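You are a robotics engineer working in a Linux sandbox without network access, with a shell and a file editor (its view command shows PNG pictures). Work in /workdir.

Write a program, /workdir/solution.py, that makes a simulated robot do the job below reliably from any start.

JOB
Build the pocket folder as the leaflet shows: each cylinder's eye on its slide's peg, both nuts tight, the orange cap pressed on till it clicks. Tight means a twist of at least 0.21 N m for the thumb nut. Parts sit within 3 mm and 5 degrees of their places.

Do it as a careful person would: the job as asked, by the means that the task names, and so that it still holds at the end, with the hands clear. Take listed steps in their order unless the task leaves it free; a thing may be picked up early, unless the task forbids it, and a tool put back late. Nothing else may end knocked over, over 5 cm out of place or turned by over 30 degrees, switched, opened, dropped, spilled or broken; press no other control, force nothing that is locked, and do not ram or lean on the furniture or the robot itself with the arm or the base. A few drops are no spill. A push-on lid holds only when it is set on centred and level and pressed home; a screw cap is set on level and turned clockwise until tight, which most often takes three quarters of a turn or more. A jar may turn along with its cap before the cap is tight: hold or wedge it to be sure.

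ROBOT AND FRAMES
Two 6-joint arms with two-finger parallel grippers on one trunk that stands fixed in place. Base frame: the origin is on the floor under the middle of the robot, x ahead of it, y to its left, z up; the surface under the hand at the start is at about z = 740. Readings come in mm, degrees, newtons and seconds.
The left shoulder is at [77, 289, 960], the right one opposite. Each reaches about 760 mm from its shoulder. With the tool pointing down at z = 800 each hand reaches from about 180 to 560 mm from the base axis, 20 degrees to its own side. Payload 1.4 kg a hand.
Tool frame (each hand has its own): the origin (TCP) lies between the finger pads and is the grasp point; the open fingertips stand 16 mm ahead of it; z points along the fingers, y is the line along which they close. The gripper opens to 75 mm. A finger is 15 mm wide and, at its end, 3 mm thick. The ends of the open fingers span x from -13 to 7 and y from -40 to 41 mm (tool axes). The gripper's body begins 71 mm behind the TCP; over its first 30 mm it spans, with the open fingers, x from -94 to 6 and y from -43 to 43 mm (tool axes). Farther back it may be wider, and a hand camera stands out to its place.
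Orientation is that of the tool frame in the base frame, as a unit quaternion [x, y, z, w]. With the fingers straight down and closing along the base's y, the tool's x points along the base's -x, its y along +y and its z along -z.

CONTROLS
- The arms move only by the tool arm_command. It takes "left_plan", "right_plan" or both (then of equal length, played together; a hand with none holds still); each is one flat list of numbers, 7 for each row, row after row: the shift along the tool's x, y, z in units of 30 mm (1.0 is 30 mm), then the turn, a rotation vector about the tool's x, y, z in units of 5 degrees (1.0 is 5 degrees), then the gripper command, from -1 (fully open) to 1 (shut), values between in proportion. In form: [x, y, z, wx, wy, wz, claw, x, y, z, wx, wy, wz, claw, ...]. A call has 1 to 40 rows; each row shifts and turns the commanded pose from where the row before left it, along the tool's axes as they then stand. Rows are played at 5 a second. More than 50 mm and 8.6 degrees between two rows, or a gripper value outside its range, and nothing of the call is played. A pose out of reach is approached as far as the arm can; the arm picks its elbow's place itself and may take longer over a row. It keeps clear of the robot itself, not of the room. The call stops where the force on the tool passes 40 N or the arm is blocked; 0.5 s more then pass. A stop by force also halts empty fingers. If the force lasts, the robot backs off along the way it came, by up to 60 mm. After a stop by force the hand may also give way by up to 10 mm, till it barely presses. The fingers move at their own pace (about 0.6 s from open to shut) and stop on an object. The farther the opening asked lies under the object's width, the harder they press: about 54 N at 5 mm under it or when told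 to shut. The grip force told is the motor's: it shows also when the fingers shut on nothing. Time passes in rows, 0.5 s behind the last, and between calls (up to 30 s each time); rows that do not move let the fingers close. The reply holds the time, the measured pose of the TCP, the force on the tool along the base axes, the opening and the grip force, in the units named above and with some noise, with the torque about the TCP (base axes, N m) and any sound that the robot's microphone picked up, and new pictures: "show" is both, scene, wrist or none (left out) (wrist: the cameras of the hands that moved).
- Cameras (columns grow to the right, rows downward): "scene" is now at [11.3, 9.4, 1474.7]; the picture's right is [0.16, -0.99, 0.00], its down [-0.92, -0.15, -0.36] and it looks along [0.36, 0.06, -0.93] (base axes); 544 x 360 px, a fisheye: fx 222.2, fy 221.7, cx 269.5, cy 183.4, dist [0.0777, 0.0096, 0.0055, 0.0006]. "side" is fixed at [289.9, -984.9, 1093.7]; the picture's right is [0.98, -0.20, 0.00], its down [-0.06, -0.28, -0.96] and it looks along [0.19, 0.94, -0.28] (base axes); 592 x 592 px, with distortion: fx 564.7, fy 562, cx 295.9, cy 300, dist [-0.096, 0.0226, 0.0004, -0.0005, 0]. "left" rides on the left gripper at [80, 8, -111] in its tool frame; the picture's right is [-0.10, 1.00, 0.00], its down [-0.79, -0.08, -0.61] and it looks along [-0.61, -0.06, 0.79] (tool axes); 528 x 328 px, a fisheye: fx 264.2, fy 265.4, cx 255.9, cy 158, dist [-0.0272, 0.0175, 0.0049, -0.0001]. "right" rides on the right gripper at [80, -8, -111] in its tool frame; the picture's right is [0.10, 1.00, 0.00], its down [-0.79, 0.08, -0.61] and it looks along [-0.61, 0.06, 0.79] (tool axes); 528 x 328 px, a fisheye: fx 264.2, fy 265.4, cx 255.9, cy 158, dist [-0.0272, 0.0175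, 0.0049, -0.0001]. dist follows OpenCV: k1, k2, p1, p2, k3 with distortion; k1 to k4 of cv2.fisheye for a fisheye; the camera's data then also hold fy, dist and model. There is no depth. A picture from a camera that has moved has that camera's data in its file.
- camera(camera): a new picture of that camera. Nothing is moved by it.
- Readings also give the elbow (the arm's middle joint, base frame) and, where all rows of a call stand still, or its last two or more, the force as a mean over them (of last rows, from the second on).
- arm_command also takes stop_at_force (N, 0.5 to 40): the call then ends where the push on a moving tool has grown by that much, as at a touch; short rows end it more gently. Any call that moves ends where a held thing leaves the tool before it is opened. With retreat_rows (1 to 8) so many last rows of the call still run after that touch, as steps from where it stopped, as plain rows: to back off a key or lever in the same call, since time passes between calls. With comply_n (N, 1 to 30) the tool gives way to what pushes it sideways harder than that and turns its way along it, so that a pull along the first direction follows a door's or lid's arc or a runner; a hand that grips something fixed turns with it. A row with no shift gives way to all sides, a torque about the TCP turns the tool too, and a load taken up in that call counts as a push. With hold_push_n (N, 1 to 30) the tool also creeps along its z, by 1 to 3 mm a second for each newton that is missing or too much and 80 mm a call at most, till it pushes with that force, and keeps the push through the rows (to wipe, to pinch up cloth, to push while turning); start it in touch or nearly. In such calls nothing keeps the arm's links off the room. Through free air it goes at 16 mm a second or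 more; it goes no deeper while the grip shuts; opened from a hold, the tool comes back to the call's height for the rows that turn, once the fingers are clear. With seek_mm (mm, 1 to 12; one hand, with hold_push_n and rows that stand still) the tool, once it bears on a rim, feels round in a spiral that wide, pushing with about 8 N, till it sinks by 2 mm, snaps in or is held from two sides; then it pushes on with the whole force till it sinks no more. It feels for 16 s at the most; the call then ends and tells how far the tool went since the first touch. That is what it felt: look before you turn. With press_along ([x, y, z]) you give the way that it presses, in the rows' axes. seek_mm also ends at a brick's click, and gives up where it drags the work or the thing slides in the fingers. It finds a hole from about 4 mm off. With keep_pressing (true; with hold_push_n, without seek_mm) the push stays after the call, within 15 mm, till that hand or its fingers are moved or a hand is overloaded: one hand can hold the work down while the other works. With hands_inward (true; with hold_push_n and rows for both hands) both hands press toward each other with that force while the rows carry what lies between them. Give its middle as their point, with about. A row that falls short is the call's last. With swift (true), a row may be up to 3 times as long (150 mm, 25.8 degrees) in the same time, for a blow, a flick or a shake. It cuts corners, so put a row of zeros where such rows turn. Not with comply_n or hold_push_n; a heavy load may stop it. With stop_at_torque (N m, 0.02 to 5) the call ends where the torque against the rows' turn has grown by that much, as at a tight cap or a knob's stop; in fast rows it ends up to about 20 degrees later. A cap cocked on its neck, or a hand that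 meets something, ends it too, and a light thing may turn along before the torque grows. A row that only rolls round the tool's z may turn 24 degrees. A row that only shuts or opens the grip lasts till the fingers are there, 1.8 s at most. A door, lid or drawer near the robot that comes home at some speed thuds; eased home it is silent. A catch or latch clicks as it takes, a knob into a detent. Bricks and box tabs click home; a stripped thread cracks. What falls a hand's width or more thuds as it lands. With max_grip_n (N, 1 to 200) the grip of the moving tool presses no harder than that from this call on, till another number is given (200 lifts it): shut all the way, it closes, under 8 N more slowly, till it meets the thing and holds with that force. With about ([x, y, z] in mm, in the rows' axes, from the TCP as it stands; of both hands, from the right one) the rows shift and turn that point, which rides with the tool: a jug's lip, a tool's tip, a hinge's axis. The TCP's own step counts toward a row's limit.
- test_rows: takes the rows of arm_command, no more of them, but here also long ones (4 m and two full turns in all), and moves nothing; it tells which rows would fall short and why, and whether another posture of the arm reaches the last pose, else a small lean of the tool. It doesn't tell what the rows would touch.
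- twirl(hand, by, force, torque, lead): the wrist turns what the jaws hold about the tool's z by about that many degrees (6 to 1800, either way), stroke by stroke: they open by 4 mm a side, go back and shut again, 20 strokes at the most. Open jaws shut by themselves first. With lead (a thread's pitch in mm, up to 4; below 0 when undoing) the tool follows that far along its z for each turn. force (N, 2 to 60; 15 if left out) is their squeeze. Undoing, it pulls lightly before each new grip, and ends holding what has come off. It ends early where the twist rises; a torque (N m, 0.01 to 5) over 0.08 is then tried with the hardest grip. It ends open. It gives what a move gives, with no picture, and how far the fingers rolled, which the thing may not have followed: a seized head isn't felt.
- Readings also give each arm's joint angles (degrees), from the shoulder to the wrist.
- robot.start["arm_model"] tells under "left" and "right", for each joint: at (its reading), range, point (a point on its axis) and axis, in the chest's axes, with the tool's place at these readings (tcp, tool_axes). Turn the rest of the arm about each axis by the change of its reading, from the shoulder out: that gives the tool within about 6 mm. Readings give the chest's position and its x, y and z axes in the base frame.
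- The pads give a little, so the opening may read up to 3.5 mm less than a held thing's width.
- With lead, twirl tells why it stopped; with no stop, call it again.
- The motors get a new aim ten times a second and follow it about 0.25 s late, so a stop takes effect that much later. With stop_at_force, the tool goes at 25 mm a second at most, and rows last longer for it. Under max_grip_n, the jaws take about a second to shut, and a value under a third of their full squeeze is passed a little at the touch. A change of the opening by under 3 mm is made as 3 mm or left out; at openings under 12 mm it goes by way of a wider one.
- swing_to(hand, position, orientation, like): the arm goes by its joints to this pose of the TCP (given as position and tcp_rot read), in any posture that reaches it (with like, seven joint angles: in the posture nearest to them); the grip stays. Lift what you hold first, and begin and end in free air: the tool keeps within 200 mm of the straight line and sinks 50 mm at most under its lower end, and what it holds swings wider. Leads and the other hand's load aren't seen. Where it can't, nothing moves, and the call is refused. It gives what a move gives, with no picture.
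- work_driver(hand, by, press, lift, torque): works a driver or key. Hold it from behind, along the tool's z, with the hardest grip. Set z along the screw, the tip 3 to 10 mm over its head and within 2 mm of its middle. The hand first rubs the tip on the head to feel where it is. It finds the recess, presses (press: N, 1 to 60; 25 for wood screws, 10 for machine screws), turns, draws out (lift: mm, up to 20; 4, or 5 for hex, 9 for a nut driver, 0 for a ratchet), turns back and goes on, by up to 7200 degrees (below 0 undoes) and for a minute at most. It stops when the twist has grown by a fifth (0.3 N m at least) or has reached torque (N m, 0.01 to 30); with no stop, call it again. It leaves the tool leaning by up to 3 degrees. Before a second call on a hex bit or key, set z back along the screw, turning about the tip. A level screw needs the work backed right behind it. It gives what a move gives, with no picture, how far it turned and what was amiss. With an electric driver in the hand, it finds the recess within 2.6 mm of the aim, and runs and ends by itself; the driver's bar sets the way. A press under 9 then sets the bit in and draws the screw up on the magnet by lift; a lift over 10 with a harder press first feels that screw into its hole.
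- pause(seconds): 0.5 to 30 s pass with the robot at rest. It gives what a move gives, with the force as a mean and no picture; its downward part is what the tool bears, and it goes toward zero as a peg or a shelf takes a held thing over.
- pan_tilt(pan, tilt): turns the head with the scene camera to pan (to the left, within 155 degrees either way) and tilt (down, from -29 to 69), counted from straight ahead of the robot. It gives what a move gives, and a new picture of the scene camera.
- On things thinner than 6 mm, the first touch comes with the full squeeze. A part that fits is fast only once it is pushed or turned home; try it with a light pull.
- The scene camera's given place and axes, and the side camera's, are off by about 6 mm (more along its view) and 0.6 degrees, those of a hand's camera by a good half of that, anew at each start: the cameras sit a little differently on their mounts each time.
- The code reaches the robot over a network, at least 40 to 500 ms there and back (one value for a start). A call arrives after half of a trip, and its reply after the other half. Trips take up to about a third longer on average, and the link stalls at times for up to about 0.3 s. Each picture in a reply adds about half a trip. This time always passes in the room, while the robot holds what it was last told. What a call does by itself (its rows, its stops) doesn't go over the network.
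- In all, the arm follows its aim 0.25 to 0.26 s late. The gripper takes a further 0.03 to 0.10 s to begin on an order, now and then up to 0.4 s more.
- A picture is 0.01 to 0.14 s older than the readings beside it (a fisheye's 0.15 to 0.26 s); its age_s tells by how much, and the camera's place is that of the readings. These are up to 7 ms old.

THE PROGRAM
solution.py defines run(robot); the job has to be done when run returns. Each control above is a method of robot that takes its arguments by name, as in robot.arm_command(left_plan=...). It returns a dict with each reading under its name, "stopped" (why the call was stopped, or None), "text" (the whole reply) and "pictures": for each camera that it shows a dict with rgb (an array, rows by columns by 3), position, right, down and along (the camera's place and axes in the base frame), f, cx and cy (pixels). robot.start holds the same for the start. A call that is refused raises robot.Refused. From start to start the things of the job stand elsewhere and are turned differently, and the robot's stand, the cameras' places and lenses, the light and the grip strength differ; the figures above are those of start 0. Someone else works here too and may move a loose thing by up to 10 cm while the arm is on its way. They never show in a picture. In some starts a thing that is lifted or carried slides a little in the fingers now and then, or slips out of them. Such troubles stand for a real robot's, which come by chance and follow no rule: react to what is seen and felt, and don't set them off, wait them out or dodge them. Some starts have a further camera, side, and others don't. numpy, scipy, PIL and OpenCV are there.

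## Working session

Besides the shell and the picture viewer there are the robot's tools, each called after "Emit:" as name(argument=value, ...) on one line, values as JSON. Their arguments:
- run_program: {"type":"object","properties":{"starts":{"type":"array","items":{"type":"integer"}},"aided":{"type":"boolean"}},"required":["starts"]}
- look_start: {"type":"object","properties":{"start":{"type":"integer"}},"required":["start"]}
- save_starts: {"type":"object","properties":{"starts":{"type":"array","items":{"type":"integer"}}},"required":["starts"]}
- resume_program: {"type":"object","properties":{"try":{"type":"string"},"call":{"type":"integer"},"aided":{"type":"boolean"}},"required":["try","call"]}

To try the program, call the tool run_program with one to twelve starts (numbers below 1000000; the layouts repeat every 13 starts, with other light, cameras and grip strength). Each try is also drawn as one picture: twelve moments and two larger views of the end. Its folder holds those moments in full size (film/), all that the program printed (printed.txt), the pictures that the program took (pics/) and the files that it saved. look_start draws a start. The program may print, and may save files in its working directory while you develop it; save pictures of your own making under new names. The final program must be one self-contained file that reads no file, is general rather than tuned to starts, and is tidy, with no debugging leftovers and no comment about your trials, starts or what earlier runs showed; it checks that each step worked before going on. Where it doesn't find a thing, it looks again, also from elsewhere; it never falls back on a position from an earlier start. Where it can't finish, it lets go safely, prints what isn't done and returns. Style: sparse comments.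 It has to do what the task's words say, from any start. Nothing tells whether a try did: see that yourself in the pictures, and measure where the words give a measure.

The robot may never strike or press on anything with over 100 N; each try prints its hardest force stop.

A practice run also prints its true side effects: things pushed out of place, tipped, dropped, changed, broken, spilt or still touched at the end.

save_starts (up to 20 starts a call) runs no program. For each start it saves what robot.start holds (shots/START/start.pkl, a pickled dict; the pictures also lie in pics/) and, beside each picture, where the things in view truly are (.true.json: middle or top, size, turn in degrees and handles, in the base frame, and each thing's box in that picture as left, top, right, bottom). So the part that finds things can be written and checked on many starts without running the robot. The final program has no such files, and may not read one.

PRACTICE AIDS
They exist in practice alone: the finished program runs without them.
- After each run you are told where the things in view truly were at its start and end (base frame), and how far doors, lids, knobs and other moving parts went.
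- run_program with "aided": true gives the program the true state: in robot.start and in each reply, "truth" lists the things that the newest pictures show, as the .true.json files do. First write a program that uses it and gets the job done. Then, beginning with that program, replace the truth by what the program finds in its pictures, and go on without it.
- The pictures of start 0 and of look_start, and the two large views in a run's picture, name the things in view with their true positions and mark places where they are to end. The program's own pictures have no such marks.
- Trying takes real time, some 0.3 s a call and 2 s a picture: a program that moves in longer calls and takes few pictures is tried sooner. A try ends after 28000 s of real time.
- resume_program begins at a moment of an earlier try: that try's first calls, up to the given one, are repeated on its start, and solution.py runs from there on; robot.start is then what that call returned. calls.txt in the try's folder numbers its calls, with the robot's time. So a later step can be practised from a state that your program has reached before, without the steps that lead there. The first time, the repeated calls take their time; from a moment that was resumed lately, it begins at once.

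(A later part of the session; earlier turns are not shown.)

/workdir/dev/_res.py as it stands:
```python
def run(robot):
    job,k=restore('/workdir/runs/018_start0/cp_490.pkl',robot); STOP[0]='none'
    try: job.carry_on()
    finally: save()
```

```bash
cd /workdir; ls; wc -l src/* dev/*.py dev/*.sh; cat dev/mk.sh dev/res.sh dev/full.py dev/rec.py; cat /tmp/a.txt | tail -50
```

```text
dev
pics
runs
shots
solution.py
src
start0
v
   116 src/a_geo.py
   213 src/b_shape.py
   194 src/c_view.py
   127 src/d_find.py
   261 src/e_arm.py
   151 src/f_plan.py
   554 src/g_job.py
     4 dev/_res.py
    51 dev/ba.py
    33 dev/c1.py
     9 dev/c2.py
    21 dev/cam0.py
    12 dev/crop.py
    24 dev/d1.py
    24 dev/e1.py
    19 dev/e2.py
    27 dev/e3.py
    19 dev/e4.py
    56 dev/e5.py
    17 dev/e6.py
    17 dev/e7.py
    16 dev/e8.py
    10 dev/f1.py
    41 dev/f2.py
     8 dev/f3.py
     4 dev/full.py
     6 dev/h1.py
     8 dev/h2.py
     7 dev/h3.py
    22 dev/h4.py
    12 dev/j1.py
    18 dev/k0.py
    19 dev/k1.py
    39 dev/kin.py
    31 dev/kin_.py
    15 dev/lay.py
     6 dev/lay2.py
    22 dev/lib.py
    13 dev/mont.py
    37 dev/mov0.py
    44 dev/n1.py
    71 dev/n2.py
    12 dev/n3.py
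    34 dev/p1.py
    16 dev/p2.py
    10 dev/p3.py
    12 dev/p4.py
    46 dev/rec.py
    42 dev/shapes0.py
    14 dev/sv.py
    11 dev/t1.py
    19 dev/t2.py
    41 dev/t3.py
    28 dev/t4.py
     8 dev/t5.py
    23 dev/t6.py
   141 dev/vis0.py
     2 dev/mk.sh
    10 dev/res.sh
  2867 total
#!/bin/sh
cd /workdir && cat src/[a-y]_*.py dev/rec.py "$@" > solution.py && python3 -c "import ast;ast.parse(open('solution.py').read())"
#!/bin/sh
# res.sh RUN CALL [STOP]
cd /workdir; d=$(ls -d runs/$1*| head -n1)
cat > dev/_res.py <<F
def run(robot):
    job,k=restore('/workdir/$d/cp_$2.pkl',robot); STOP[0]='$3'
    try: job.carry_on()
    finally: save()
F
dev/mk.sh dev/_res.py; echo $d; date
def run(robot):
    REC[0]=Rec(robot); STOP[0]='nut'
    try: Job(REC[0]).build()
    finally: save()
import pickle, time, os, glob
np.set_printoptions(precision=2, suppress=True, linewidth=200)
class Rec:
    def __init__(s, robot, base=0): s.r=robot; s.start=robot.start; s.Refused=robot.Refused; s.log=[('start',{},robot.start)]; s.base=base; s.clock=0
    def __getattr__(s, n):
        if n.startswith('__'): raise AttributeError(n)
        def f(**k):
            t0=time.time(); r=getattr(s.r,n)(**k); TIMES.append((n,time.time()-t0,r.get('clock',0)-s.clock,time.time())); s.log.append((n,k,r)); s.clock=r.get('clock',s.clock)
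            extra=[l for l in r.get('text','').split('\n') if l and not l.startswith(('left_','right_','chest','head','clock','truth')) and n not in('camera','pan_tilt')]
            if r.get('stopped') or any(w in l for l in extra for w in ('sound','heard','click','thud','short by')): print('  !!',s.base+len(s.log)-1,n,r.get('stopped'),[l[:120] for l in extra if 'joints allow' not in l and not l.startswith('stopped')])
            return r
        return f
KIND={'pocket template':'template','long folding slide':'long slide','short folding slide':'short slide','air cylinder':'cylinder','bridge bar':'bar','spacer sleeve':'sleeve','thumb nut':'nut','size coding cap':'cap'}
VIEWS=[]; REC=[None]; STOP=[None]; TIMES=[]
def dbg(*a):
    if a: print(*a)
def logview(job,arm,v,guess,before):
    R=REC[0]
    VIEWS.append(dict(i=len(R.log)-1,h=arm.name,pose=v.pose,guess=guess,free=np.packbits(v.free),things=[(t.kind,t.pose,v.support.get(t)) for t in job.scene()]))
    print(f'   look {len(VIEWS)-1} #{R.base+len(R.log)-1} {R.clock:.0f}s',arm.name[0],untwist(inv(guess)@v.pose).round(1),*[f'{t.kind[:3]}{"" if t in v.shown or t is job.plate else "?"}:{a:.2f}/{b:.0f}' for t,(a,b) in v.support.items() if b>0],
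          *[untwist(inv(inv(guess)@b)@inv(v.pose)@t.pose).round(1) for t,b in before.items() if t is arm.held])
def checkpoint(job,name,**k):
    R=REC[0]; n=R.base+len(R.log)-1
    job.robot=None
    for a in job.arms: a.robot=None; a.reply={x:y for x,y in a.reply.items() if x!='pictures'}
    def th(t): return t and dict(vars(t),shape=None)
    things=job.scene()
    ref=lambda t: things.index(t) if t in things else None
    D=dict(things=[th(t) for t in things],job={x:y for x,y in vars(job).items() if x not in('arms','plate','leaflet','parts','busy')},busy=job.busy and job.busy.name,
           arms=[dict(vars(a),held=ref(a.held)) for a in job.arms],name=name,k=k,clock=R.clock)
    pickle.dump(D,open(f'cp_{n}.pkl','wb')); print(f'CHECKPOINT {n} {name} {k.get("kind")} {R.clock:.0f}s')
    job.robot=R
    for a in job.arms: a.robot=R
def restore(path,robot):
    D=pickle.load(open(path,'rb')); R=REC[0]=Rec(robot,int(path.split('_')[-1][:-4])); job=Job(R); things=[]
    for d in D['things']:
        t=Thing(d['kind'],d['pose']); vars(t).update({x:y for x,y in d.items() if x!='shape'}); things.append(t)
    vars(job).update(D['job']); job.robot=R
    job.plate,job.leaflet,job.parts=things[0],things[1],things[2:]
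    for a,d in zip(job.arms,D['arms']):
        vars(a).update(d); a.robot=R; a.held=None if d['held'] is None else things[d['held']]
    job.busy={a.name:a for a in job.arms}.get(D['busy'])
    return job,D['k']
def err(A,B): return np.r_[A[:3,3]-B[:3,3],untwist(A@inv(B))[3:]]
def truth(r,kind): return [(t['centre'],t['yaw'],t['tilt']) for t in r.get('truth',[]) if KIND.get(t['name'])==kind and (kind!='nut' or t['centre'][2]>760)]
def save(): pickle.dump((REC[0].log,VIEWS,TIMES),open('log.pkl','wb'))
0 40s teml25:2 lonl45:3 lon*l55:10 lonl10:1 shor35:8 sho*l30:10 shol40:3 cyll0:1 cylr5:1 cylr50:5 cyl*r30:13 cylr50:6 sler20:2 sler40:3 barr45:4 nutr20:2 nutr40:3 capr0:1
1 47s teml0:1 lonl0:2 lon*l55:15 lonl0:1 shol10:1 shol15:3 cyll0:1 cylr5:1 cyl*l5:8 cyll25:2 cyl*r15:9 cyll30:3 slel15:1 slel20:2 barr50:5 nutr50:4 nutr55:8 capr0:1
2 39s temr35:3 lonl15:2 lon*l0:8 lonr0:1 shol45:4 sho*l15:9 shor15:2 cylr5:1 cylr20:2 cylr30:2 cyl*r55:15 cylr35:4 sler20:2 sler20:2 barr10:2 nutr0:1 nutr30:2 capr20:2
3 32s teml30:2 lonl10:2 lonl50:9 shol40:3 sho*l0:9 shor40:3 cylr0:1 cylr50:4 cyl*r20:11 cylr50:5 cyl*Xr35:14 cylr50:5 sler20:2 [sle r718 lean55 q3=44 q6=87 d95] sler40:3 barr15:5 nutr20:2 nutr40:3 capr45:3
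4 36s teml10:2 lonl10:1 lon*l40:11 lonr20:2 shol30:3 sho*l55:17 shol30:4 cyll0:1 cylr10:2 cyl*l0:9 cyll45:3 cyl*r40:11 cyll45:4 sler30:3 slel50:4 bar*r0:10 barl15:3 nutr30:3 [nut r735 lean60 q3=37 q6=88 d95] nutr55:6 capr30:2
5 49s teml5:3 lonl5:1 [lon r718 lean55 q3=47 q6=87 d70] lon*l55:17 lonr15:2 shol30:3 sho*l30:12 shor45:4 cylr10:1 cyll45:4 cyl*r50:11 cyll0:1 [cyl FAIL 742] slel5:1 sler50:4 bar*r0:10 barl15:3 nutl5:1 nutl30:2 capr45:4
6 36s teml25:2 lonl10:1 [lon r728 lean55 q3=39 q6=87 d95] lonl45:5 shol50:5 sho*l25:10 shor35:3 cylr0:1 cyll25:3 cylXr45:10 cyl*r15:11 cylr50:5 sler10:1 sler40:3 barr40:3 nutr10:1 nutr35:3 capr20:2
```

```bash
cd /workdir; cat src/a_geo.py src/b_shape.py
```

```text
"""Builds the pocket folder: template, slides, cylinders, sleeves, bar, nuts and cap.

Lengths are in mm, angles in degrees; a pose is a 4 x 4 matrix in the base frame.
"""
import re
from functools import cache

import cv2
import numpy as np
from scipy.linalg import block_diag
from scipy.spatial import ConvexHull
from scipy.spatial.transform import Rotation

TABLE, DECK = 740.0, 752.0
UP = np.array([0.0, 0.0, 1.0])
SIDE = {"left": 1.0, "right": -1.0}
LOW = np.array([-148.0, -88, 14, -88, 2, -118])
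HIGH = np.array([173.0, 118, 175, 88, 178, 118])
FLIP = np.diag([-1.0, 1, -1, 1])
norm = np.linalg.norm
inv = np.linalg.inv


class Trouble(Exception):
    pass


# ---------------------------------------------------------------- geometry

def turn(axis, degrees):
    a = np.radians(np.asarray(degrees, float))
    i, j = (axis + 1) % 3, (axis + 2) % 3
    T = np.zeros(a.shape + (4, 4))
    T[..., axis, axis] = T[..., 3, 3] = 1
    T[..., i, i] = T[..., j, j] = np.cos(a)
    T[..., j, i] = np.sin(a)
    T[..., i, j] = -T[..., j, i]
    return T


def shift(x=0.0, y=0.0, z=0.0):
    T = np.tile(np.eye(4), np.broadcast(x, y, z).shape + (1, 1))
    T[..., 0, 3], T[..., 1, 3], T[..., 2, 3] = x, y, z
    return T


def planar(x, y, z, yaw):
    return shift(x, y, z) @ turn(2, yaw)


def twist(v):
    v = np.asarray(v, float)
    T = shift(v[..., 0], v[..., 1], v[..., 2])
    T[..., :3, :3] = Rotation.from_rotvec(np.radians(v[..., 3:])).as_matrix()
    return T


def untwist(T):
    return np.concatenate([T[..., :3, 3], np.degrees(Rotation.from_matrix(T[..., :3, :3]).as_rotvec())], -1)


def carry(T, P):
    return P @ np.swapaxes(T[..., :3, :3], -1, -2) + T[..., None, :3, 3]


def unit(v):
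    return v / (norm(v, axis=-1, keepdims=True) + 1e-12)


def bearing(v):
    return np.degrees(np.arctan2(v[..., 1], v[..., 0]))


def wrap(degrees):
    return (degrees + 180) % 360 - 180


def tilt(T):
    return np.degrees(np.arccos(np.clip(T[..., 2, 2], -1, 1)))


def pointing(heading, lean, roll=0.0):
    return turn(2, heading) @ turn(1, -np.asarray(lean, float)) @ turn(2, roll) @ FLIP


def links(s, q):
    """Frames of the shoulder, the elbow, the fourth joint, the wrist and the tool."""
    q = np.moveaxis(q, -1, 0)
    shoulder = planar(60, 300 * s, 960, -s * q[0]) @ shift(20) @ turn(1, q[1])
    elbow = shoulder @ shift(z=264) @ turn(1, q[2] - 90)
    fourth = elbow @ shift(245, 0, 60) @ turn(1, q[3] - 90)
    wrist = fourth @ shift(z=-74) @ turn(0, s * (q[4] - 90))
    return shoulder, elbow, fourth, wrist, wrist @ turn(2, s * q[5]) @ FLIP @ shift(44, 0, 166.3)


def forward(s, q):
    return links(s, q)[4]


def inverse(s, T):
    """Joint angles for a tool pose; out of reach, the elbow's angle falls under its limit."""
    w = (T @ [-44, 0, -166.3, 1])[..., :3] - [60, 300 * s, 960]
    azimuth = bearing(w)
    A = turn(2, -azimuth) @ T @ FLIP
    pitch = np.arctan2(A[..., 0, 2], A[..., 2, 2])
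    r = np.hypot(w[..., 0], w[..., 1]) - 20 + 74 * np.sin(pitch)
    z = w[..., 2] + 74 * np.cos(pitch)
    a, b = 264.0, np.hypot(245, 60)
    bend = np.arccos(np.clip((r * r + z * z - a * a - b * b) / (2 * a * b), -1, 1))
    q2 = np.arctan2(r, z) - np.arctan2(b * np.sin(bend), a + b * np.cos(bend))
    q3 = bend + np.arctan2(60, 245) - np.maximum(np.hypot(r, z) - a - b, 0) / 30
    q5 = np.pi / 2 - s * np.arcsin(np.clip(A[..., 1, 2], -1, 1))
    q6 = s * np.arctan2(A[..., 1, 0], A[..., 1, 1])
    return np.degrees(np.stack([-s * np.radians(azimuth), q2, q3, pitch + np.pi - q2 - q3, q5, q6], -1))


# ---------------------------------------------------------------- shapes

class Shape:
    """Convex solids, with points along their edges for fitting and for clearance."""

    def __init__(self, step=3.0):
        self.step = step
        self.edges, self.rounds, self.planes, self.corners, self.paints, self.cloud = [], [], [], [], [], []

    def along(self, a, b, step):
        count = max(1, int(norm(b - a) / step))
        return a + (np.arange(count)[:, None] + 0.5) / count * (b - a)

    def edge(self, points, tangent, face, other):
        self.edges.append(np.hstack(np.broadcast_arrays(points, tangent, face, other)))

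    def solid(self, corners, paint="", sharp=True):
        hull = ConvexHull(np.array(corners, float))
        self.planes.append(np.unique(hull.equations.round(4) + 0.0, axis=0))
        self.corners.append(hull.points)
        self.paints.append(paint)
        self.cloud.append(hull.points)
        for i, neighbours in enumerate(hull.neighbors):
            for j in neighbours[neighbours > i]:
                face, other = hull.equations[[i, j], :3]
                if face @ other < 0.999:
                    a, b = hull.points[np.intersect1d(hull.simplices[i], hull.simplices[j])]
                    self.cloud.append(self.along(a, b, 2 * self.step))
                    if sharp and norm(b - a) > 4:
                        self.edge(self.along(a, b, self.step * (1 + norm(b - a) / 120)), unit(b - a), face, other)

    def prism(self, outline, z0, z1, paint="", at=np.eye(4), sharp=True):
        self.solid(carry(at, np.array([(x, y, z) for x, y in outline for z in (z0, z1)], float)), paint, sharp)

    def box(self, x0, x1, y0, y1, z0, z1, paint="", at=np.eye(4), sharp=True):
        self.prism([(x0, y0), (x1, y0), (x1, y1), (x0, y1)], z0, z1, paint, at, sharp)

    def ring(self, x, y, r, z, up=1, hole=False):
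        a = np.linspace(0, 2 * np.pi, max(10, int(8 * r / self.step)), endpoint=False)
        out = np.c_[np.cos(a), np.sin(a), 0 * a]
        self.edge(out * r + [x, y, z], np.cross(UP, out), UP * up, UP * up if hole else out)

    def tube(self, a, b, r, paint=""):
        a, b = np.array(a, float), np.array(b, float)
        axis = unit(b - a)
        self.rounds.append(np.hstack(np.broadcast_arrays(self.along(a, b, 0.7 * self.step), axis, np.full(3, float(r)))))
        across = np.cross(axis, [0, 1, 0])
        w = np.arange(12) * np.pi / 6
        rim = r * (np.outer(np.cos(w), across) + np.outer(np.sin(w), np.cross(axis, across)))
        self.solid(np.vstack([a + rim, b + rim]), paint, False)

    def pillar(self, x, y, r, z0, z1, paint=""):
        self.tube((x, y, z0), (x, y, z1), r, paint)
        self.ring(x, y, r, z1)
        self.ring(x, y, r, z0, -1)

    def bore(self, x, y, r, z0, z1):
        self.ring(x, y, r, z1, 1, True)
        self.ring(x, y, r, z0, -1, True)

    def finish(self):
        self.edges = np.vstack(self.edges + [np.zeros((0, 12))])
        self.rounds = np.vstack(self.rounds + [np.zeros((0, 9))])
        self.cloud = np.vstack(self.cloud)
        most = max(map(len, self.planes))
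        self.planes = np.array([np.resize(p, (most, 4)) for p in self.planes])
        self.centres = np.array([c.mean(0) for c in self.corners])
        self.radii = np.array([norm(c - c.mean(0), axis=1).max() for c in self.corners])
        self.middle = (self.cloud.min(0) + self.cloud.max(0)) / 2
        self.radius = norm(self.cloud - self.middle, axis=1).max()
        return self

    def contour(self, eye):
        """Points and tangents of the edges that face the eye."""
        to_eye = eye - self.edges[:, :3]
        front = np.maximum((to_eye * self.edges[:, 6:9]).sum(1), (to_eye * self.edges[:, 9:]).sum(1)) > 0
        centre, axis, r = self.rounds[:, :3], self.rounds[:, 3:6], self.rounds[:, 6:7]
        v = eye - centre
        v -= axis * (v * axis).sum(1, keepdims=True)
        k = np.minimum(r / (norm(v, axis=1, keepdims=True) + 1e-9), 1)
        aside = np.cross(axis, unit(v)) * np.sqrt(1 - k * k)
        points = [self.edges[front, :3], centre + r * (k * unit(v) + aside), centre + r * (k * unit(v) - aside)]
        return np.vstack(points), np.vstack([self.edges[front, 3:6], axis, axis])

    def hides(self, eye, points, grow):
        ray, to = unit(points - eye), self.centres - eye
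        p, s = np.nonzero((to * to).sum(1) - np.maximum(ray @ to.T, 0) ** 2 < (self.radii + 2) ** 2)
        slope = np.einsum("nfk,nk->nf", self.planes[s, :, :3], points[p] - eye)
        t = (grow - self.planes @ np.r_[eye, 1])[s] / np.where(np.abs(slope) < 1e-9, 1e-9, slope)
        enter, leave = np.where(slope <= -1e-9, t, -1e9).max(1), np.where(slope > -1e-9, t, 1e9).min(1)
        return np.isin(np.arange(len(points)), p[(enter < leave) & (enter < 1) & (leave > 0)])

    def distance(self, points, far):
        points = points[norm(points - self.middle, axis=1) < self.radius + far]
        p, s = np.nonzero(norm(points[:, None] - self.centres, axis=2) < self.radii + far)
        heights = np.einsum("nfk,nk->nf", self.planes[s, :, :3], points[p]) + self.planes[s, :, 3]
        return heights.max(1).min(initial=far)


POSTS = [planar(-56.8, 162.1, 0, 90), planar(-56.8, -162.1, 0, -90),
         planar(102.5, 74.6, 0, 25.8), planar(102.5, -74.6, 0, -25.8)]
STUDS = [(-2.7, 98.05), (-2.7, -98.05)]
STUD_TOP, PLATE_HALF = 46.0, (130.7, 184.7)
KNOB = (-104.7, -135.1)
CYLINDER_HOLE, CYLINDER_EYE, SLIDE_PEG = 24.5, -29.5, 17.9


def make_shapes():
    names = "plate", "leaflet", "template", "long slide", "short slide", "cylinder", "sleeve", "bar", "nut", "cap"
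    shapes = {name: Shape(4.0 if name == "leaflet" else 3.0) for name in names}
    s = shapes["plate"]
    s.box(-130.7, 130.7, -184.7, 184.7, -12, 0, "deck")
    label = np.array([[-120.9, 80.4, 0], [-104, 80.4, 0], [-104, 155.7, 0], [-120.9, 155.7, 0]])
    for a, b in zip(label, np.roll(label, 1, 0)):
        s.edge(s.along(a, b, 4), unit(b - a), UP, UP)
    s.prism(label[:, :2], -1, 0, sharp=False)
    for k, (x, y) in zip((1, -1), STUDS):
        s.pillar(117.8, 170 * k, 5, 0, 3.4)
        s.pillar(-117.8, 170 * k, 5, 0, 3.4)
        s.pillar(-87.7, 38 * k, 3.8, 0, 8.3)
        s.pillar(x, y, 2.85, 0, STUD_TOP)
    for post in POSTS:
        s.pillar(*post[:2, 3], 2.9, 0, 19.4)
        s.box(-79.5, -47.9, 12, 16.7, 0, 5.6, at=post)
        s.box(-79.5, -47.9, -16.7, -12, 0, 5.6, at=post)
    s.pillar(*KNOB, 5.7, 0, 9.5)
    shapes["leaflet"].solid([(x, y, z) for y in (-210, 210) for x, z in ((0, 0), (152.5, 264), (190, 0))])
    s = shapes["template"]
    s.prism([(-61.9, -68.8), (61.9, -68.8), (61.9, 38.4), (0, 68.8), (-61.9, 38.4)], 0, 2.7, "white")
    s.box(-7.5, 7.5, -40.4, 50.4, 2.7, 20, "black")
    s.bore(38, -46, 4.6, 0, 2.7)
    s.bore(-38, -46, 4.6, 0, 2.7)
    for name, half in ("long slide", 48), ("short slide", 26.9):
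        s = shapes[name]
        s.box(-26.5, -8.4, -half, half, 0, 3.2, "brass")
        s.box(-15.9, 26.4, -10.75, 10.75, 0, 13.3, "brass")
        s.pillar(SLIDE_PEG, 0, 2.6, 13.3, 24.2)
    s = shapes["cylinder"]
    s.box(-3.3, 36.4, -14.8, 14.8, 0, 25.5, "blue")
    s.bore(CYLINDER_HOLE, 0, 3.55, 0, 25.5)
    s.pillar(7.4, 0, 4.1, 25.5, 33.7)
    s.pillar(CYLINDER_EYE, 0, 7.2, 14.7, 22.7)
    s.bore(CYLINDER_EYE, 0, 3.45, 14.7, 22.7)
    s.tube((CYLINDER_EYE + 7.2, 0, 19), (-3.3, 0, 19), 2.1)
    s = shapes["bar"]
    s.box(-111.9, 111.9, -11.9, 11.9, 0, 9.4, "red")
    s.bore(98.05, 0, 3.7, 0, 9.4)
    s.bore(-98.05, 0, 3.7, 0, 9.4)
    for name, r, height, paint in ("sleeve", 9, 21.4, "white"), ("nut", 13.6, 14.75, "black"):
        shapes[name].pillar(0, 0, r, 0, height, paint)
        shapes[name].bore(0, 0, 3.2, 0, height)
    shapes["cap"].pillar(0, 0, 9.8, 0, 22, "orange")
    return {name: s.finish() for name, s in shapes.items()}


SHAPES = make_shapes()
HANDS = {}
# A finger's sections from its tip back: z, least x, inner y, outer y.
FINGER = [(16, -3, 0, 2.8), (-10.9, -30, 0.9, 7.5), (-42, -66, 3, 20.5), (-50, -95, 3, 22), (-68, -95, 3, 22)]


def hand_shape(side, opening):
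    key = side, round(opening)
    if key not in HANDS:
        s = Shape(2.5)
        for k in 1, -1:
            for pair in zip(FINGER, FINGER[1:]):
                s.solid([(x, k * (key[1] / 2 + y), z) for z, least, *ys in pair for x in (least, 7) for y in ys], "finger", False)
        s.step = 5.0
        s.box(-95, 7, -43, 43, -85, -66, "body", sharp=False)
        s.box(-95, -16, -28, 28, -190, -85, sharp=False)
        s.box(-16, 80, 8 * side - 5, 8 * side + 5, -124, -113, sharp=False)
        s.step = 2.5
        s.box(-12, 12, -13, 13, -24, 0, at=shift(80, 8 * side, -110.4) @ turn(1, -37.8), sharp=False)
        HANDS[key] = s.finish()
    return HANDS[key]


def finger_outline(opening):
    """The edges of the fingers that the hand's own camera sees against the room."""
    s = Shape(2.0)
    s.box(-1, 1, -1, 1, -200, -198, sharp=False)
    line = np.array([(-44, 2.6, -23.5), (-29, 0.95, -10), (-3, -0.15, 16), (7, 0.25, 16), (7, 2.8, 16), (7, 7.5, -10.9), (7, 20.5, -42)])
    for k in 1, -1:
        points = (line + [0, opening / 2, 0]) * [1, k, 1]
            s.edge(s.along(a, b, s.step), unit(b - a), -UP, -UP)
    return s.finish()


class Thing:
    def __init__(self, kind, pose, shape=None):
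        self.kind, self.pose, self.shape = kind, pose, shape or SHAPES[kind]
        self.seat, self.quality = None, 0.0

    @property
    def middle(self):
        return (self.pose @ np.r_[self.shape.middle, 1])[:3]

    def at(self, pose):
        return Thing(self.kind, pose, self.shape)


def clearance(thing, others, far=12.0):
    least = far
    for other in others:
        if norm(thing.middle - other.middle) < thing.shape.radius + other.shape.radius + least:
            T = inv(other.pose) @ thing.pose
            least = other.shape.distance(carry(T, thing.shape.cloud), least)
            least = thing.shape.distance(carry(inv(T), other.shape.cloud), least)
    return least
```

```bash
cd /workdir; cat src/c_view.py src/d_find.py
```

```text
# ---------------------------------------------------------------- pictures

class View:
    """A fisheye picture. pose is the best estimate of the camera's place."""

    def __init__(self, picture):
        self.data, self.rgb = picture, picture["rgb"]
        u, _, v = np.linalg.svd(np.array([picture["right"], picture["down"], picture["along"]]).T)
        self.pose = shift(*picture["position"])
        self.pose[:3, :3] = u @ v
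        self.soft = cv2.GaussianBlur(self.rgb.astype(np.float32), (0, 0), 0.6)
        self.tones = self.soft @ np.array([[0.3, 0.59, 0.11], [0.6, -0.6, 0], [-0.2, -0.3, 0.5]], np.float32).T
        self.focal = np.array([picture["f"], picture["fy"]])
        self.centre = np.array([picture["cx"], picture["cy"]])
        self.grid = np.mgrid[:self.rgb.shape[1], :self.rgb.shape[0]].T.astype(float)
        self.free = norm((self.grid - self.centre) / self.focal, axis=2) < 1.07
        self.chamfers = None

    def bend(self, angle):
        return angle * np.polyval(list(self.data["dist"])[::-1] + [1], angle * angle)

    def project(self, P):
        r = np.hypot(P[..., :1], P[..., 1:2]) + 1e-9
        return P[..., :2] / r * self.bend(np.arctan2(r, P[..., 2:])) * self.focal + self.centre

    def pixels(self, points):
        return self.project(carry(inv(self.pose), points))

    def rays(self, uv):
        d = (uv - self.centre) / self.focal
        angles = np.linspace(0, 1.7, 400)
        angle = np.interp(norm(d, axis=-1, keepdims=True), self.bend(angles), angles)
        return np.concatenate([unit(d) * np.sin(angle), np.cos(angle)], -1) @ self.pose[:3, :3].T

    def ground(self, uv, z):
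        ray, eye = self.rays(uv), self.pose[:3, 3]
        return eye + ray * (z - eye[2]) / np.minimum(ray[..., 2:], -1e-3)

    def shows(self, uv):
        height, width = self.free.shape
        u, v = np.moveaxis(np.round(uv).astype(int), -1, 0)
        inside = (u > 2) & (u < width - 3) & (v > 2) & (v < height - 3)
        return inside & self.free[np.clip(v, 0, height - 1), np.clip(u, 0, width - 1)]

    def share(self, thing):
        return self.shows(self.pixels(carry(thing.pose, thing.shape.cloud))).mean()

    def silhouette(self, thing, paints=None):
        mask = np.zeros(self.free.shape, np.uint8)
        for corners, paint in zip(thing.shape.corners, thing.shape.paints):
            if paints is None or paint in paints:
                steps = np.linspace(0, 1, 5)[:, None, None, None] if len(corners) < 12 else np.zeros((1, 1, 1, 1))
                P = carry(inv(self.pose) @ thing.pose, (corners + steps * (corners[:, None] - corners)).reshape(-1, 3))
                P = P[P[:, 2] > -0.1 * norm(P, axis=1)]
                if len(P) > 2:
                    cv2.fillConvexPoly(mask, cv2.convexHull(np.round(self.project(P) * 8).astype(np.int32)), 1, shift=3)
        return mask > 0

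    def outline(self, thing, others):
        """The thing's visible edge points: own frame, pixels, normals, weights and pixel gradients."""
        T = inv(self.pose) @ thing.pose
        eye = inv(T)[:3, 3]
        P, tangent = thing.shape.contour(eye)
        keep = np.flatnonzero(self.shows(self.project(carry(T, P))))
        keep = keep[~thing.shape.hides(eye, P[keep], -0.15)]
        for other in others:
            if other is not thing and len(keep):
                A = inv(other.pose) @ thing.pose
                keep = keep[~other.shape.hides(carry(A, eye[None])[0], carry(A, P[keep]), -0.3)]
        P, tangent = P[keep], tangent[keep]
        uv = self.project(carry(T, P))
        slopes = np.stack([self.project(carry(T, P + 0.1 * e)) - uv for e in np.eye(3)], -1) * 10
        run = np.einsum("pij,pj->pi", slopes, tangent)
        return P, uv, unit(run[:, ::-1] * [1, -1]), np.minimum(norm(run, axis=1), 1.3), slopes

    def search(self, uv, normal, reach):
        """Offset along each normal of the likeliest edge, and how clear it is."""
        steps = np.arange(-reach - 1, reach + 1.01, 0.5)
        profile = 0
        for aside in -0.8, 0, 0.8:
            Q = (uv + aside * normal[:, ::-1] * [1, -1])[:, None] + normal[:, None] * steps[:, None]
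            profile = profile + cv2.remap(self.tones, Q.astype(np.float32), None, cv2.INTER_CUBIC, None, cv2.BORDER_REPLICATE) / 3
        g = norm(profile[:, 2:] - profile[:, :-2], axis=2)
        before, here, after = g[:, :-2], g[:, 1:-1], g[:, 2:]
        peak = (here >= before) & (here > after) & (here > 3)
        offset = peak * (steps[2:-2] + 0.25 * (before - after) / np.minimum(before - 2 * here + after, -1e-6))
        score = peak * np.minimum(here, 25) * np.exp(-1.1 * (offset / reach) ** 2)
        best = np.arange(len(uv)), score.argmax(1)
        return offset[best], np.minimum(here[best] / 12, 1) * peak[best]

    def chamfer(self):
        if self.chamfers is None:
            gx, gy = cv2.Sobel(self.tones, cv2.CV_32F, 1, 0) / 8, cv2.Sobel(self.tones, cv2.CV_32F, 0, 1) / 8
            a, b, c = (gx * gx).sum(2), (gx * gy).sum(2), (gy * gy).sum(2)
            angle, size = np.arctan2(2 * b, a - c) / 2, 10 * np.sqrt(a + c)
            edges = cv2.Canny((size * np.cos(angle)).astype(np.int16), (size * np.sin(angle)).astype(np.int16), 30, 50, L2gradient=True)
            gaps = [(edges == 0) | (np.abs(np.sin(angle - k * np.pi / 8)) > 0.36) for k in range(8)]
            self.chamfers = np.array([cv2.distanceTransform(g.astype(np.uint8), cv2.DIST_L2, 3) for g in gaps])
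        return self.chamfers


def motion_slopes(P, slopes):
    """Pixel shift of each point for a twist of its frame."""
    return np.concatenate([slopes, np.radians(np.cross(P[:, None], slopes))], -1)


def anneal(view, uv, normal, weight, J, cov, rng, count=500):
    """Random search for the twist that lays an outline on the picture's edges."""
    pick = rng.permutation(len(uv))[:300]
    uv, normal, weight = uv[pick], normal[pick], weight[pick]
    root = np.linalg.cholesky(cov + 1e-9 * np.eye(6))
    J = J[pick] @ root
    spread = np.sqrt((J * J).sum((1, 2)).mean())
    if spread < 1.5:
        return np.zeros(6)
    chamfers = np.where(view.free, view.chamfer(), -1)
    chamfers[:, [0, -1]] = chamfers[:, :, [0, -1]] = -1
    height, width = view.free.shape
    way = np.round(bearing(normal) / 22.5).astype(int) % 8
    Z = rng.normal(size=(3 * count, 6)) * rng.uniform(0, 1.5, (3 * count, 1))
    for level in range(9):
        Q = uv + 0.5 + (Z @ J.reshape(-1, 6).T).reshape(len(Z), -1, 2)
        d = chamfers[way, np.clip(Q[..., 1], 0, height - 1).astype(int), np.clip(Q[..., 0], 0, width - 1).astype(int)]
        misses = np.where(d < 0, 0.6, np.minimum(d / max(min(spread / 2, 10) * 0.75 ** level, 2.5), 1))
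        best = Z[np.argsort(misses @ weight / weight.sum() + 0.004 * (Z * Z).sum(1))[:count // 20]]
        scatter = 0.3 * np.cov(best.T) + np.eye(6) * (0.25 * 0.7 ** level) ** 2
        Z = np.vstack([best, best[rng.integers(len(best), size=count)] + rng.multivariate_normal(np.zeros(6), scatter, count)])
    return root @ best[0]


def frame_change(T):
    """Takes a twist in the frame T to the same motion in the frame that T is given in."""
    R = T[:3, :3]
    return np.block([[R, np.radians(np.cross(T[:3, 3], R.T).T)], [np.zeros((3, 3)), R]])


def sigmas(*values):
    return np.diag(np.square(np.array(values, float)))


def fit(view, camera_cov, fixed, loose, others=(), held=None):
    """Moves the camera and the loose things (thing: covariance) till their outlines meet the picture.

    The held thing rides with the camera. Returns the covariances and each thing's edge support.
    """
    rng = np.random.default_rng(0)
    things = list(fixed) + list(loose)
    scene = things + [t for t in others if t not in things]
    start = [view.pose] + [inv(view.pose) @ t.pose if t is held else t.pose for t in loose]
    prior = inv(block_diag(camera_cov, *loose.values()) + 1e-8 * np.eye(6 * len(start)))
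    x = np.zeros((len(start), 6))

    def trace(chosen):
        view.pose = start[0] @ twist(x[0])
        for k, t in enumerate(loose, 1):
            t.pose = (view.pose if t is held else np.eye(4)) @ start[k] @ twist(x[k])
        rows = []
        for t in chosen:
            P, uv, normal, weight, slopes = view.outline(t, scene)
            own, J = motion_slopes(P, slopes), np.zeros((len(P), 2, len(x), 6))
            if t is not held:
                J[:, :, 0] = -own @ frame_change(inv(t.pose) @ view.pose)
            if t in loose:
                J[:, :, 1 + list(loose).index(t)] = own
            rows.append((uv, normal, weight, J, np.full(len(P), things.index(t))))
        return [np.concatenate(column) for column in zip(*rows)]

    if fixed:
        for share in 1, 0.1:
            uv, normal, weight, J, _ = trace(fixed)
            if weight.sum() > 40:
                x[0] += anneal(view, uv, normal, weight, J[:, :, 0], camera_cov * share, rng)
    for k, t in enumerate(loose, 1):
        uv, normal, weight, J, _ = trace([t])
        if weight.sum() > 6:
            x[k] += anneal(view, uv, normal, weight, J[:, :, k], loose[t], rng, 250)
    for reach in 4, 3, 2, 2:
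        uv, normal, weight, J, owner = trace(things)
        if len(uv) == 0:
            return inv(prior), {t: (0.0, 0.0) for t in things}
        A = np.einsum("pi,pij->pj", normal, J.reshape(len(J), 2, -1))
        offset, clear = view.search(uv, normal, reach)
        step = np.zeros(x.size)
        for _ in range(5):
            w = 2 * clear * weight / (1 + (3 * (offset - A @ step) / reach) ** 2)
            information = A.T @ (A * w[:, None]) + prior
            step = np.linalg.solve(information, A.T @ (w * offset) - prior @ x.ravel())
        x += step.reshape(-1, 6)
    trace(things[:1])
    good = weight * (clear > 0) * (np.abs(offset - A @ step) < 1)
    seen = [weight[owner == k].sum() for k in range(len(things))]
    return inv(information), {t: (good[owner == k].sum() / (seen[k] + 2), seen[k]) for k, t in enumerate(things)}


# ---------------------------------------------------------------- finding things

FAMILIES = {"blue": ["cylinder"], "brass": ["long slide", "short slide"], "red": ["bar"], "orange": ["cap"],
            "grey": ["template"], "black": ["nut"], "white": ["sleeve"]}
ROUND = "sleeve", "nut", "cap"
TABLE_TINT = np.array([0.9, 1.0, 0.93], np.float32)


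def grown(mask, pixels):
    return cv2.dilate(mask.astype(np.uint8), np.ones((2 * pixels + 1,) * 2)) > 0


def flat_doubt(thing, mm, degrees):
    return sigmas(mm, mm, 0, 0, 0, 0 if thing.kind in ROUND else degrees)


def level_at(plate, place):
    return DECK if (np.abs(carry(inv(plate.pose), place[None])[0, :2]) < PLATE_HALF).all() else TABLE


def find_plate(view):
    xs, ys = np.arange(200, 900, 4.0), np.arange(-700, 700, 4.0)
    uv = view.pixels(np.stack(np.broadcast_arrays(xs[:, None], ys[None], DECK), -1))
    colours, shown = cv2.remap(view.soft, uv.astype(np.float32), None, cv2.INTER_LINEAR) + 1, view.shows(uv)
    r, g, b = np.moveaxis(colours / np.median(colours[shown], axis=0), -1, 0)
    bluish = shown & (b > 1.1 * g) & (b > 1.06 * r) & (b > 0.5) & (r > 0.35)
    u, v = np.mgrid[-60:61, -60:61] * 4.0
    best = 0.4, None
    for yaw in range(-45, 46, 3):
        a, b = np.abs(carry(turn(2, -yaw), np.stack([u, v, 0 * u], -1))[..., :2]).transpose(2, 0, 1)
        inner, outer = (a < 131) & (b < 185), (a < 151) & (b < 205)
        score = cv2.filter2D(bluish.astype(np.float32), -1, (2.0 * inner - outer) / inner.sum())
        i, j = np.unravel_index(score.argmax(), score.shape)
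        if score[i, j] > best[0]:
            best = score[i, j], Thing("plate", planar(xs[i], ys[j], DECK, yaw))
    if best[1] and fit(view, sigmas(0, 0, 0, 0.5, 0.5, 0.5), [], {best[1]: sigmas(6, 6, 0, 0, 0, 2)})[1][best[1]][0] > 0.55:
        return best[1]


def find_leaflet(view, plate):
    best = 0.4, None
    for x in 170, 230:
        for y in range(-240, 241, 60):
            leaflet = Thing("leaflet", plate.pose @ shift(x, y, TABLE - DECK))
            support = fit(view, sigmas(0, 0, 0, 0.1, 0.1, 0.1), [], {leaflet: sigmas(25, 30, 0, 0, 0, 8)})[1][leaflet][0]
            if support > best[0]:
                best = support, leaflet
    return best[1]


def paint_masks(view, plate, known):
    """The pixels of each paint, and those where a loose part could show."""
    ground = view.ground(view.grid, TABLE)
    x, y = ground[..., 0], np.abs(ground[..., 1])
    free = view.free & (x > 100) & (x < 950) & (y < 800) & (norm(ground - view.pose[:3, 3], axis=2) < 800)
    for thing in known + [BODY]:
        free &= ~grown(view.silhouette(thing), 1)
    deck = view.silhouette(plate)
    free &= ~grown(view.silhouette(plate, ("",)), 1)
    bare = free & ~deck & (x < 800) & (y < 600)
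    if bare.sum() < 3000:
        return {}, free
    colours = cv2.GaussianBlur(view.soft, (0, 0), 0.7) / np.median(view.soft[bare], axis=0) * TABLE_TINT
    r, g, b = np.moveaxis(colours, -1, 0)
    warm, hue = (r - b > 0.16 * r) & (r > 0.93 * g) & (r > 0.3), (g - b) / np.maximum(r - b, 0.01)
    blue = (b - r > 0.3 * b) & (b > 0.3) & (b > g)
    black = (np.maximum(r, b) < 0.58) & ~warm & ~blue
    white = (np.abs(2 * g - r - b) < 0.09 * g) & (np.abs(r - b) < 0.08 * g) & ~black
    masks = {"blue": blue, "brass": warm & (hue > 0.58), "orange": warm & (hue > 0.27) & (hue < 0.58),
             "red": warm & (hue < 0.27), "black": black, "white": white, "grey": black | white}
    return {paint: mask & free for paint, mask in masks.items()}, free


def overlap(seen, blob, free):
    return (seen & blob).sum() / ((seen & free | blob).sum() + 0.25 * (seen & ~free).sum())


def match(view, thing, paints, blob, free):
    """Slides the thing till its painted silhouette is centred on the blob; returns their overlap."""
    target = view.ground(np.argwhere(blob).mean(0)[::-1], thing.middle[2])
    thing.pose = shift(*target - thing.middle) @ thing.pose
    for _ in range(4):
        seen = view.silhouette(thing, paints)
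        moments = cv2.moments((seen & free).view(np.uint8))
        if moments["m00"] == 0:
            return 0.0
        miss = target - view.ground(np.array([moments["m10"], moments["m01"]]) / moments["m00"], target[2])
        if norm(miss) < 1.5:
            break
        thing.pose = shift(*miss) @ thing.pose
    return overlap(seen, blob, free)


def explain(view, blob, free, kinds, paints, level, scene):
    """The part that best accounts for a blob."""
    guesses = []
    for kind in kinds:
        things = [Thing(kind, planar(0, 0, level, yaw)) for yaw in range(0, 1 if kind in ROUND else 180 if kind == "bar" else 360, 10)]
        overlaps = np.array([match(view, t, paints, blob, free) for t in things])
        peaks = (overlaps >= np.roll(overlaps, 1)) & (overlaps >= np.roll(overlaps, -1)) & (overlaps > 0.45)
        guesses += [(overlaps[i], things[i]) for i in np.flatnonzero(peaks)]
    things = [thing for _, thing in sorted(guesses, key=lambda guess: -guess[0])[:4]]
    for thing in things:
        support, weight = fit(view, np.zeros((6, 6)), [], {thing: flat_doubt(thing, 3, 5)}, scene)[1][thing]
        thing.quality = support * overlap(view.silhouette(thing, paints), blob, free) * view.share(thing) * weight / (weight + 8)
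    return max(things, key=lambda t: t.quality, default=None)


def spot(view, plate, known):
    """The parts that the picture shows besides the known things."""
    masks, free = paint_masks(view, plate, known)
    bare = ~np.any(list(masks.values()), axis=0)
    found = []
    for paint, kinds in FAMILIES.items() if masks else ():
        mask = cv2.morphologyEx((masks[paint] & free).astype(np.uint8), cv2.MORPH_CLOSE, np.ones((3, 3)))
        count, labels, stats, centres = cv2.connectedComponentsWithStats(cv2.morphologyEx(mask, cv2.MORPH_OPEN, np.ones((2, 2))))
        for k in np.flatnonzero(stats[1:, cv2.CC_STAT_AREA] > 25) + 1:
            place, blob = view.ground(centres[k], TABLE + 8), labels == k
            area = blob.sum() * (norm(place - view.pose[:3, 3]) / view.focal[0] / SHAPES[kinds[0]].radius) ** 2
            ring = grown(blob, 6) & ~grown(blob, 3) & free
            if 0.12 < area < 4.5 and bare[ring].sum() > 0.6 * ring.sum():
                paints = ("white", "black") if paint == "grey" else (paint,)
                thing = explain(view, blob, free, kinds, paints, level_at(plate, place), known + [plate])
                if thing and thing.quality > 0.25:
                    found.append(thing)
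                    free = free & ~grown(view.silhouette(thing), 1)
    return found
```

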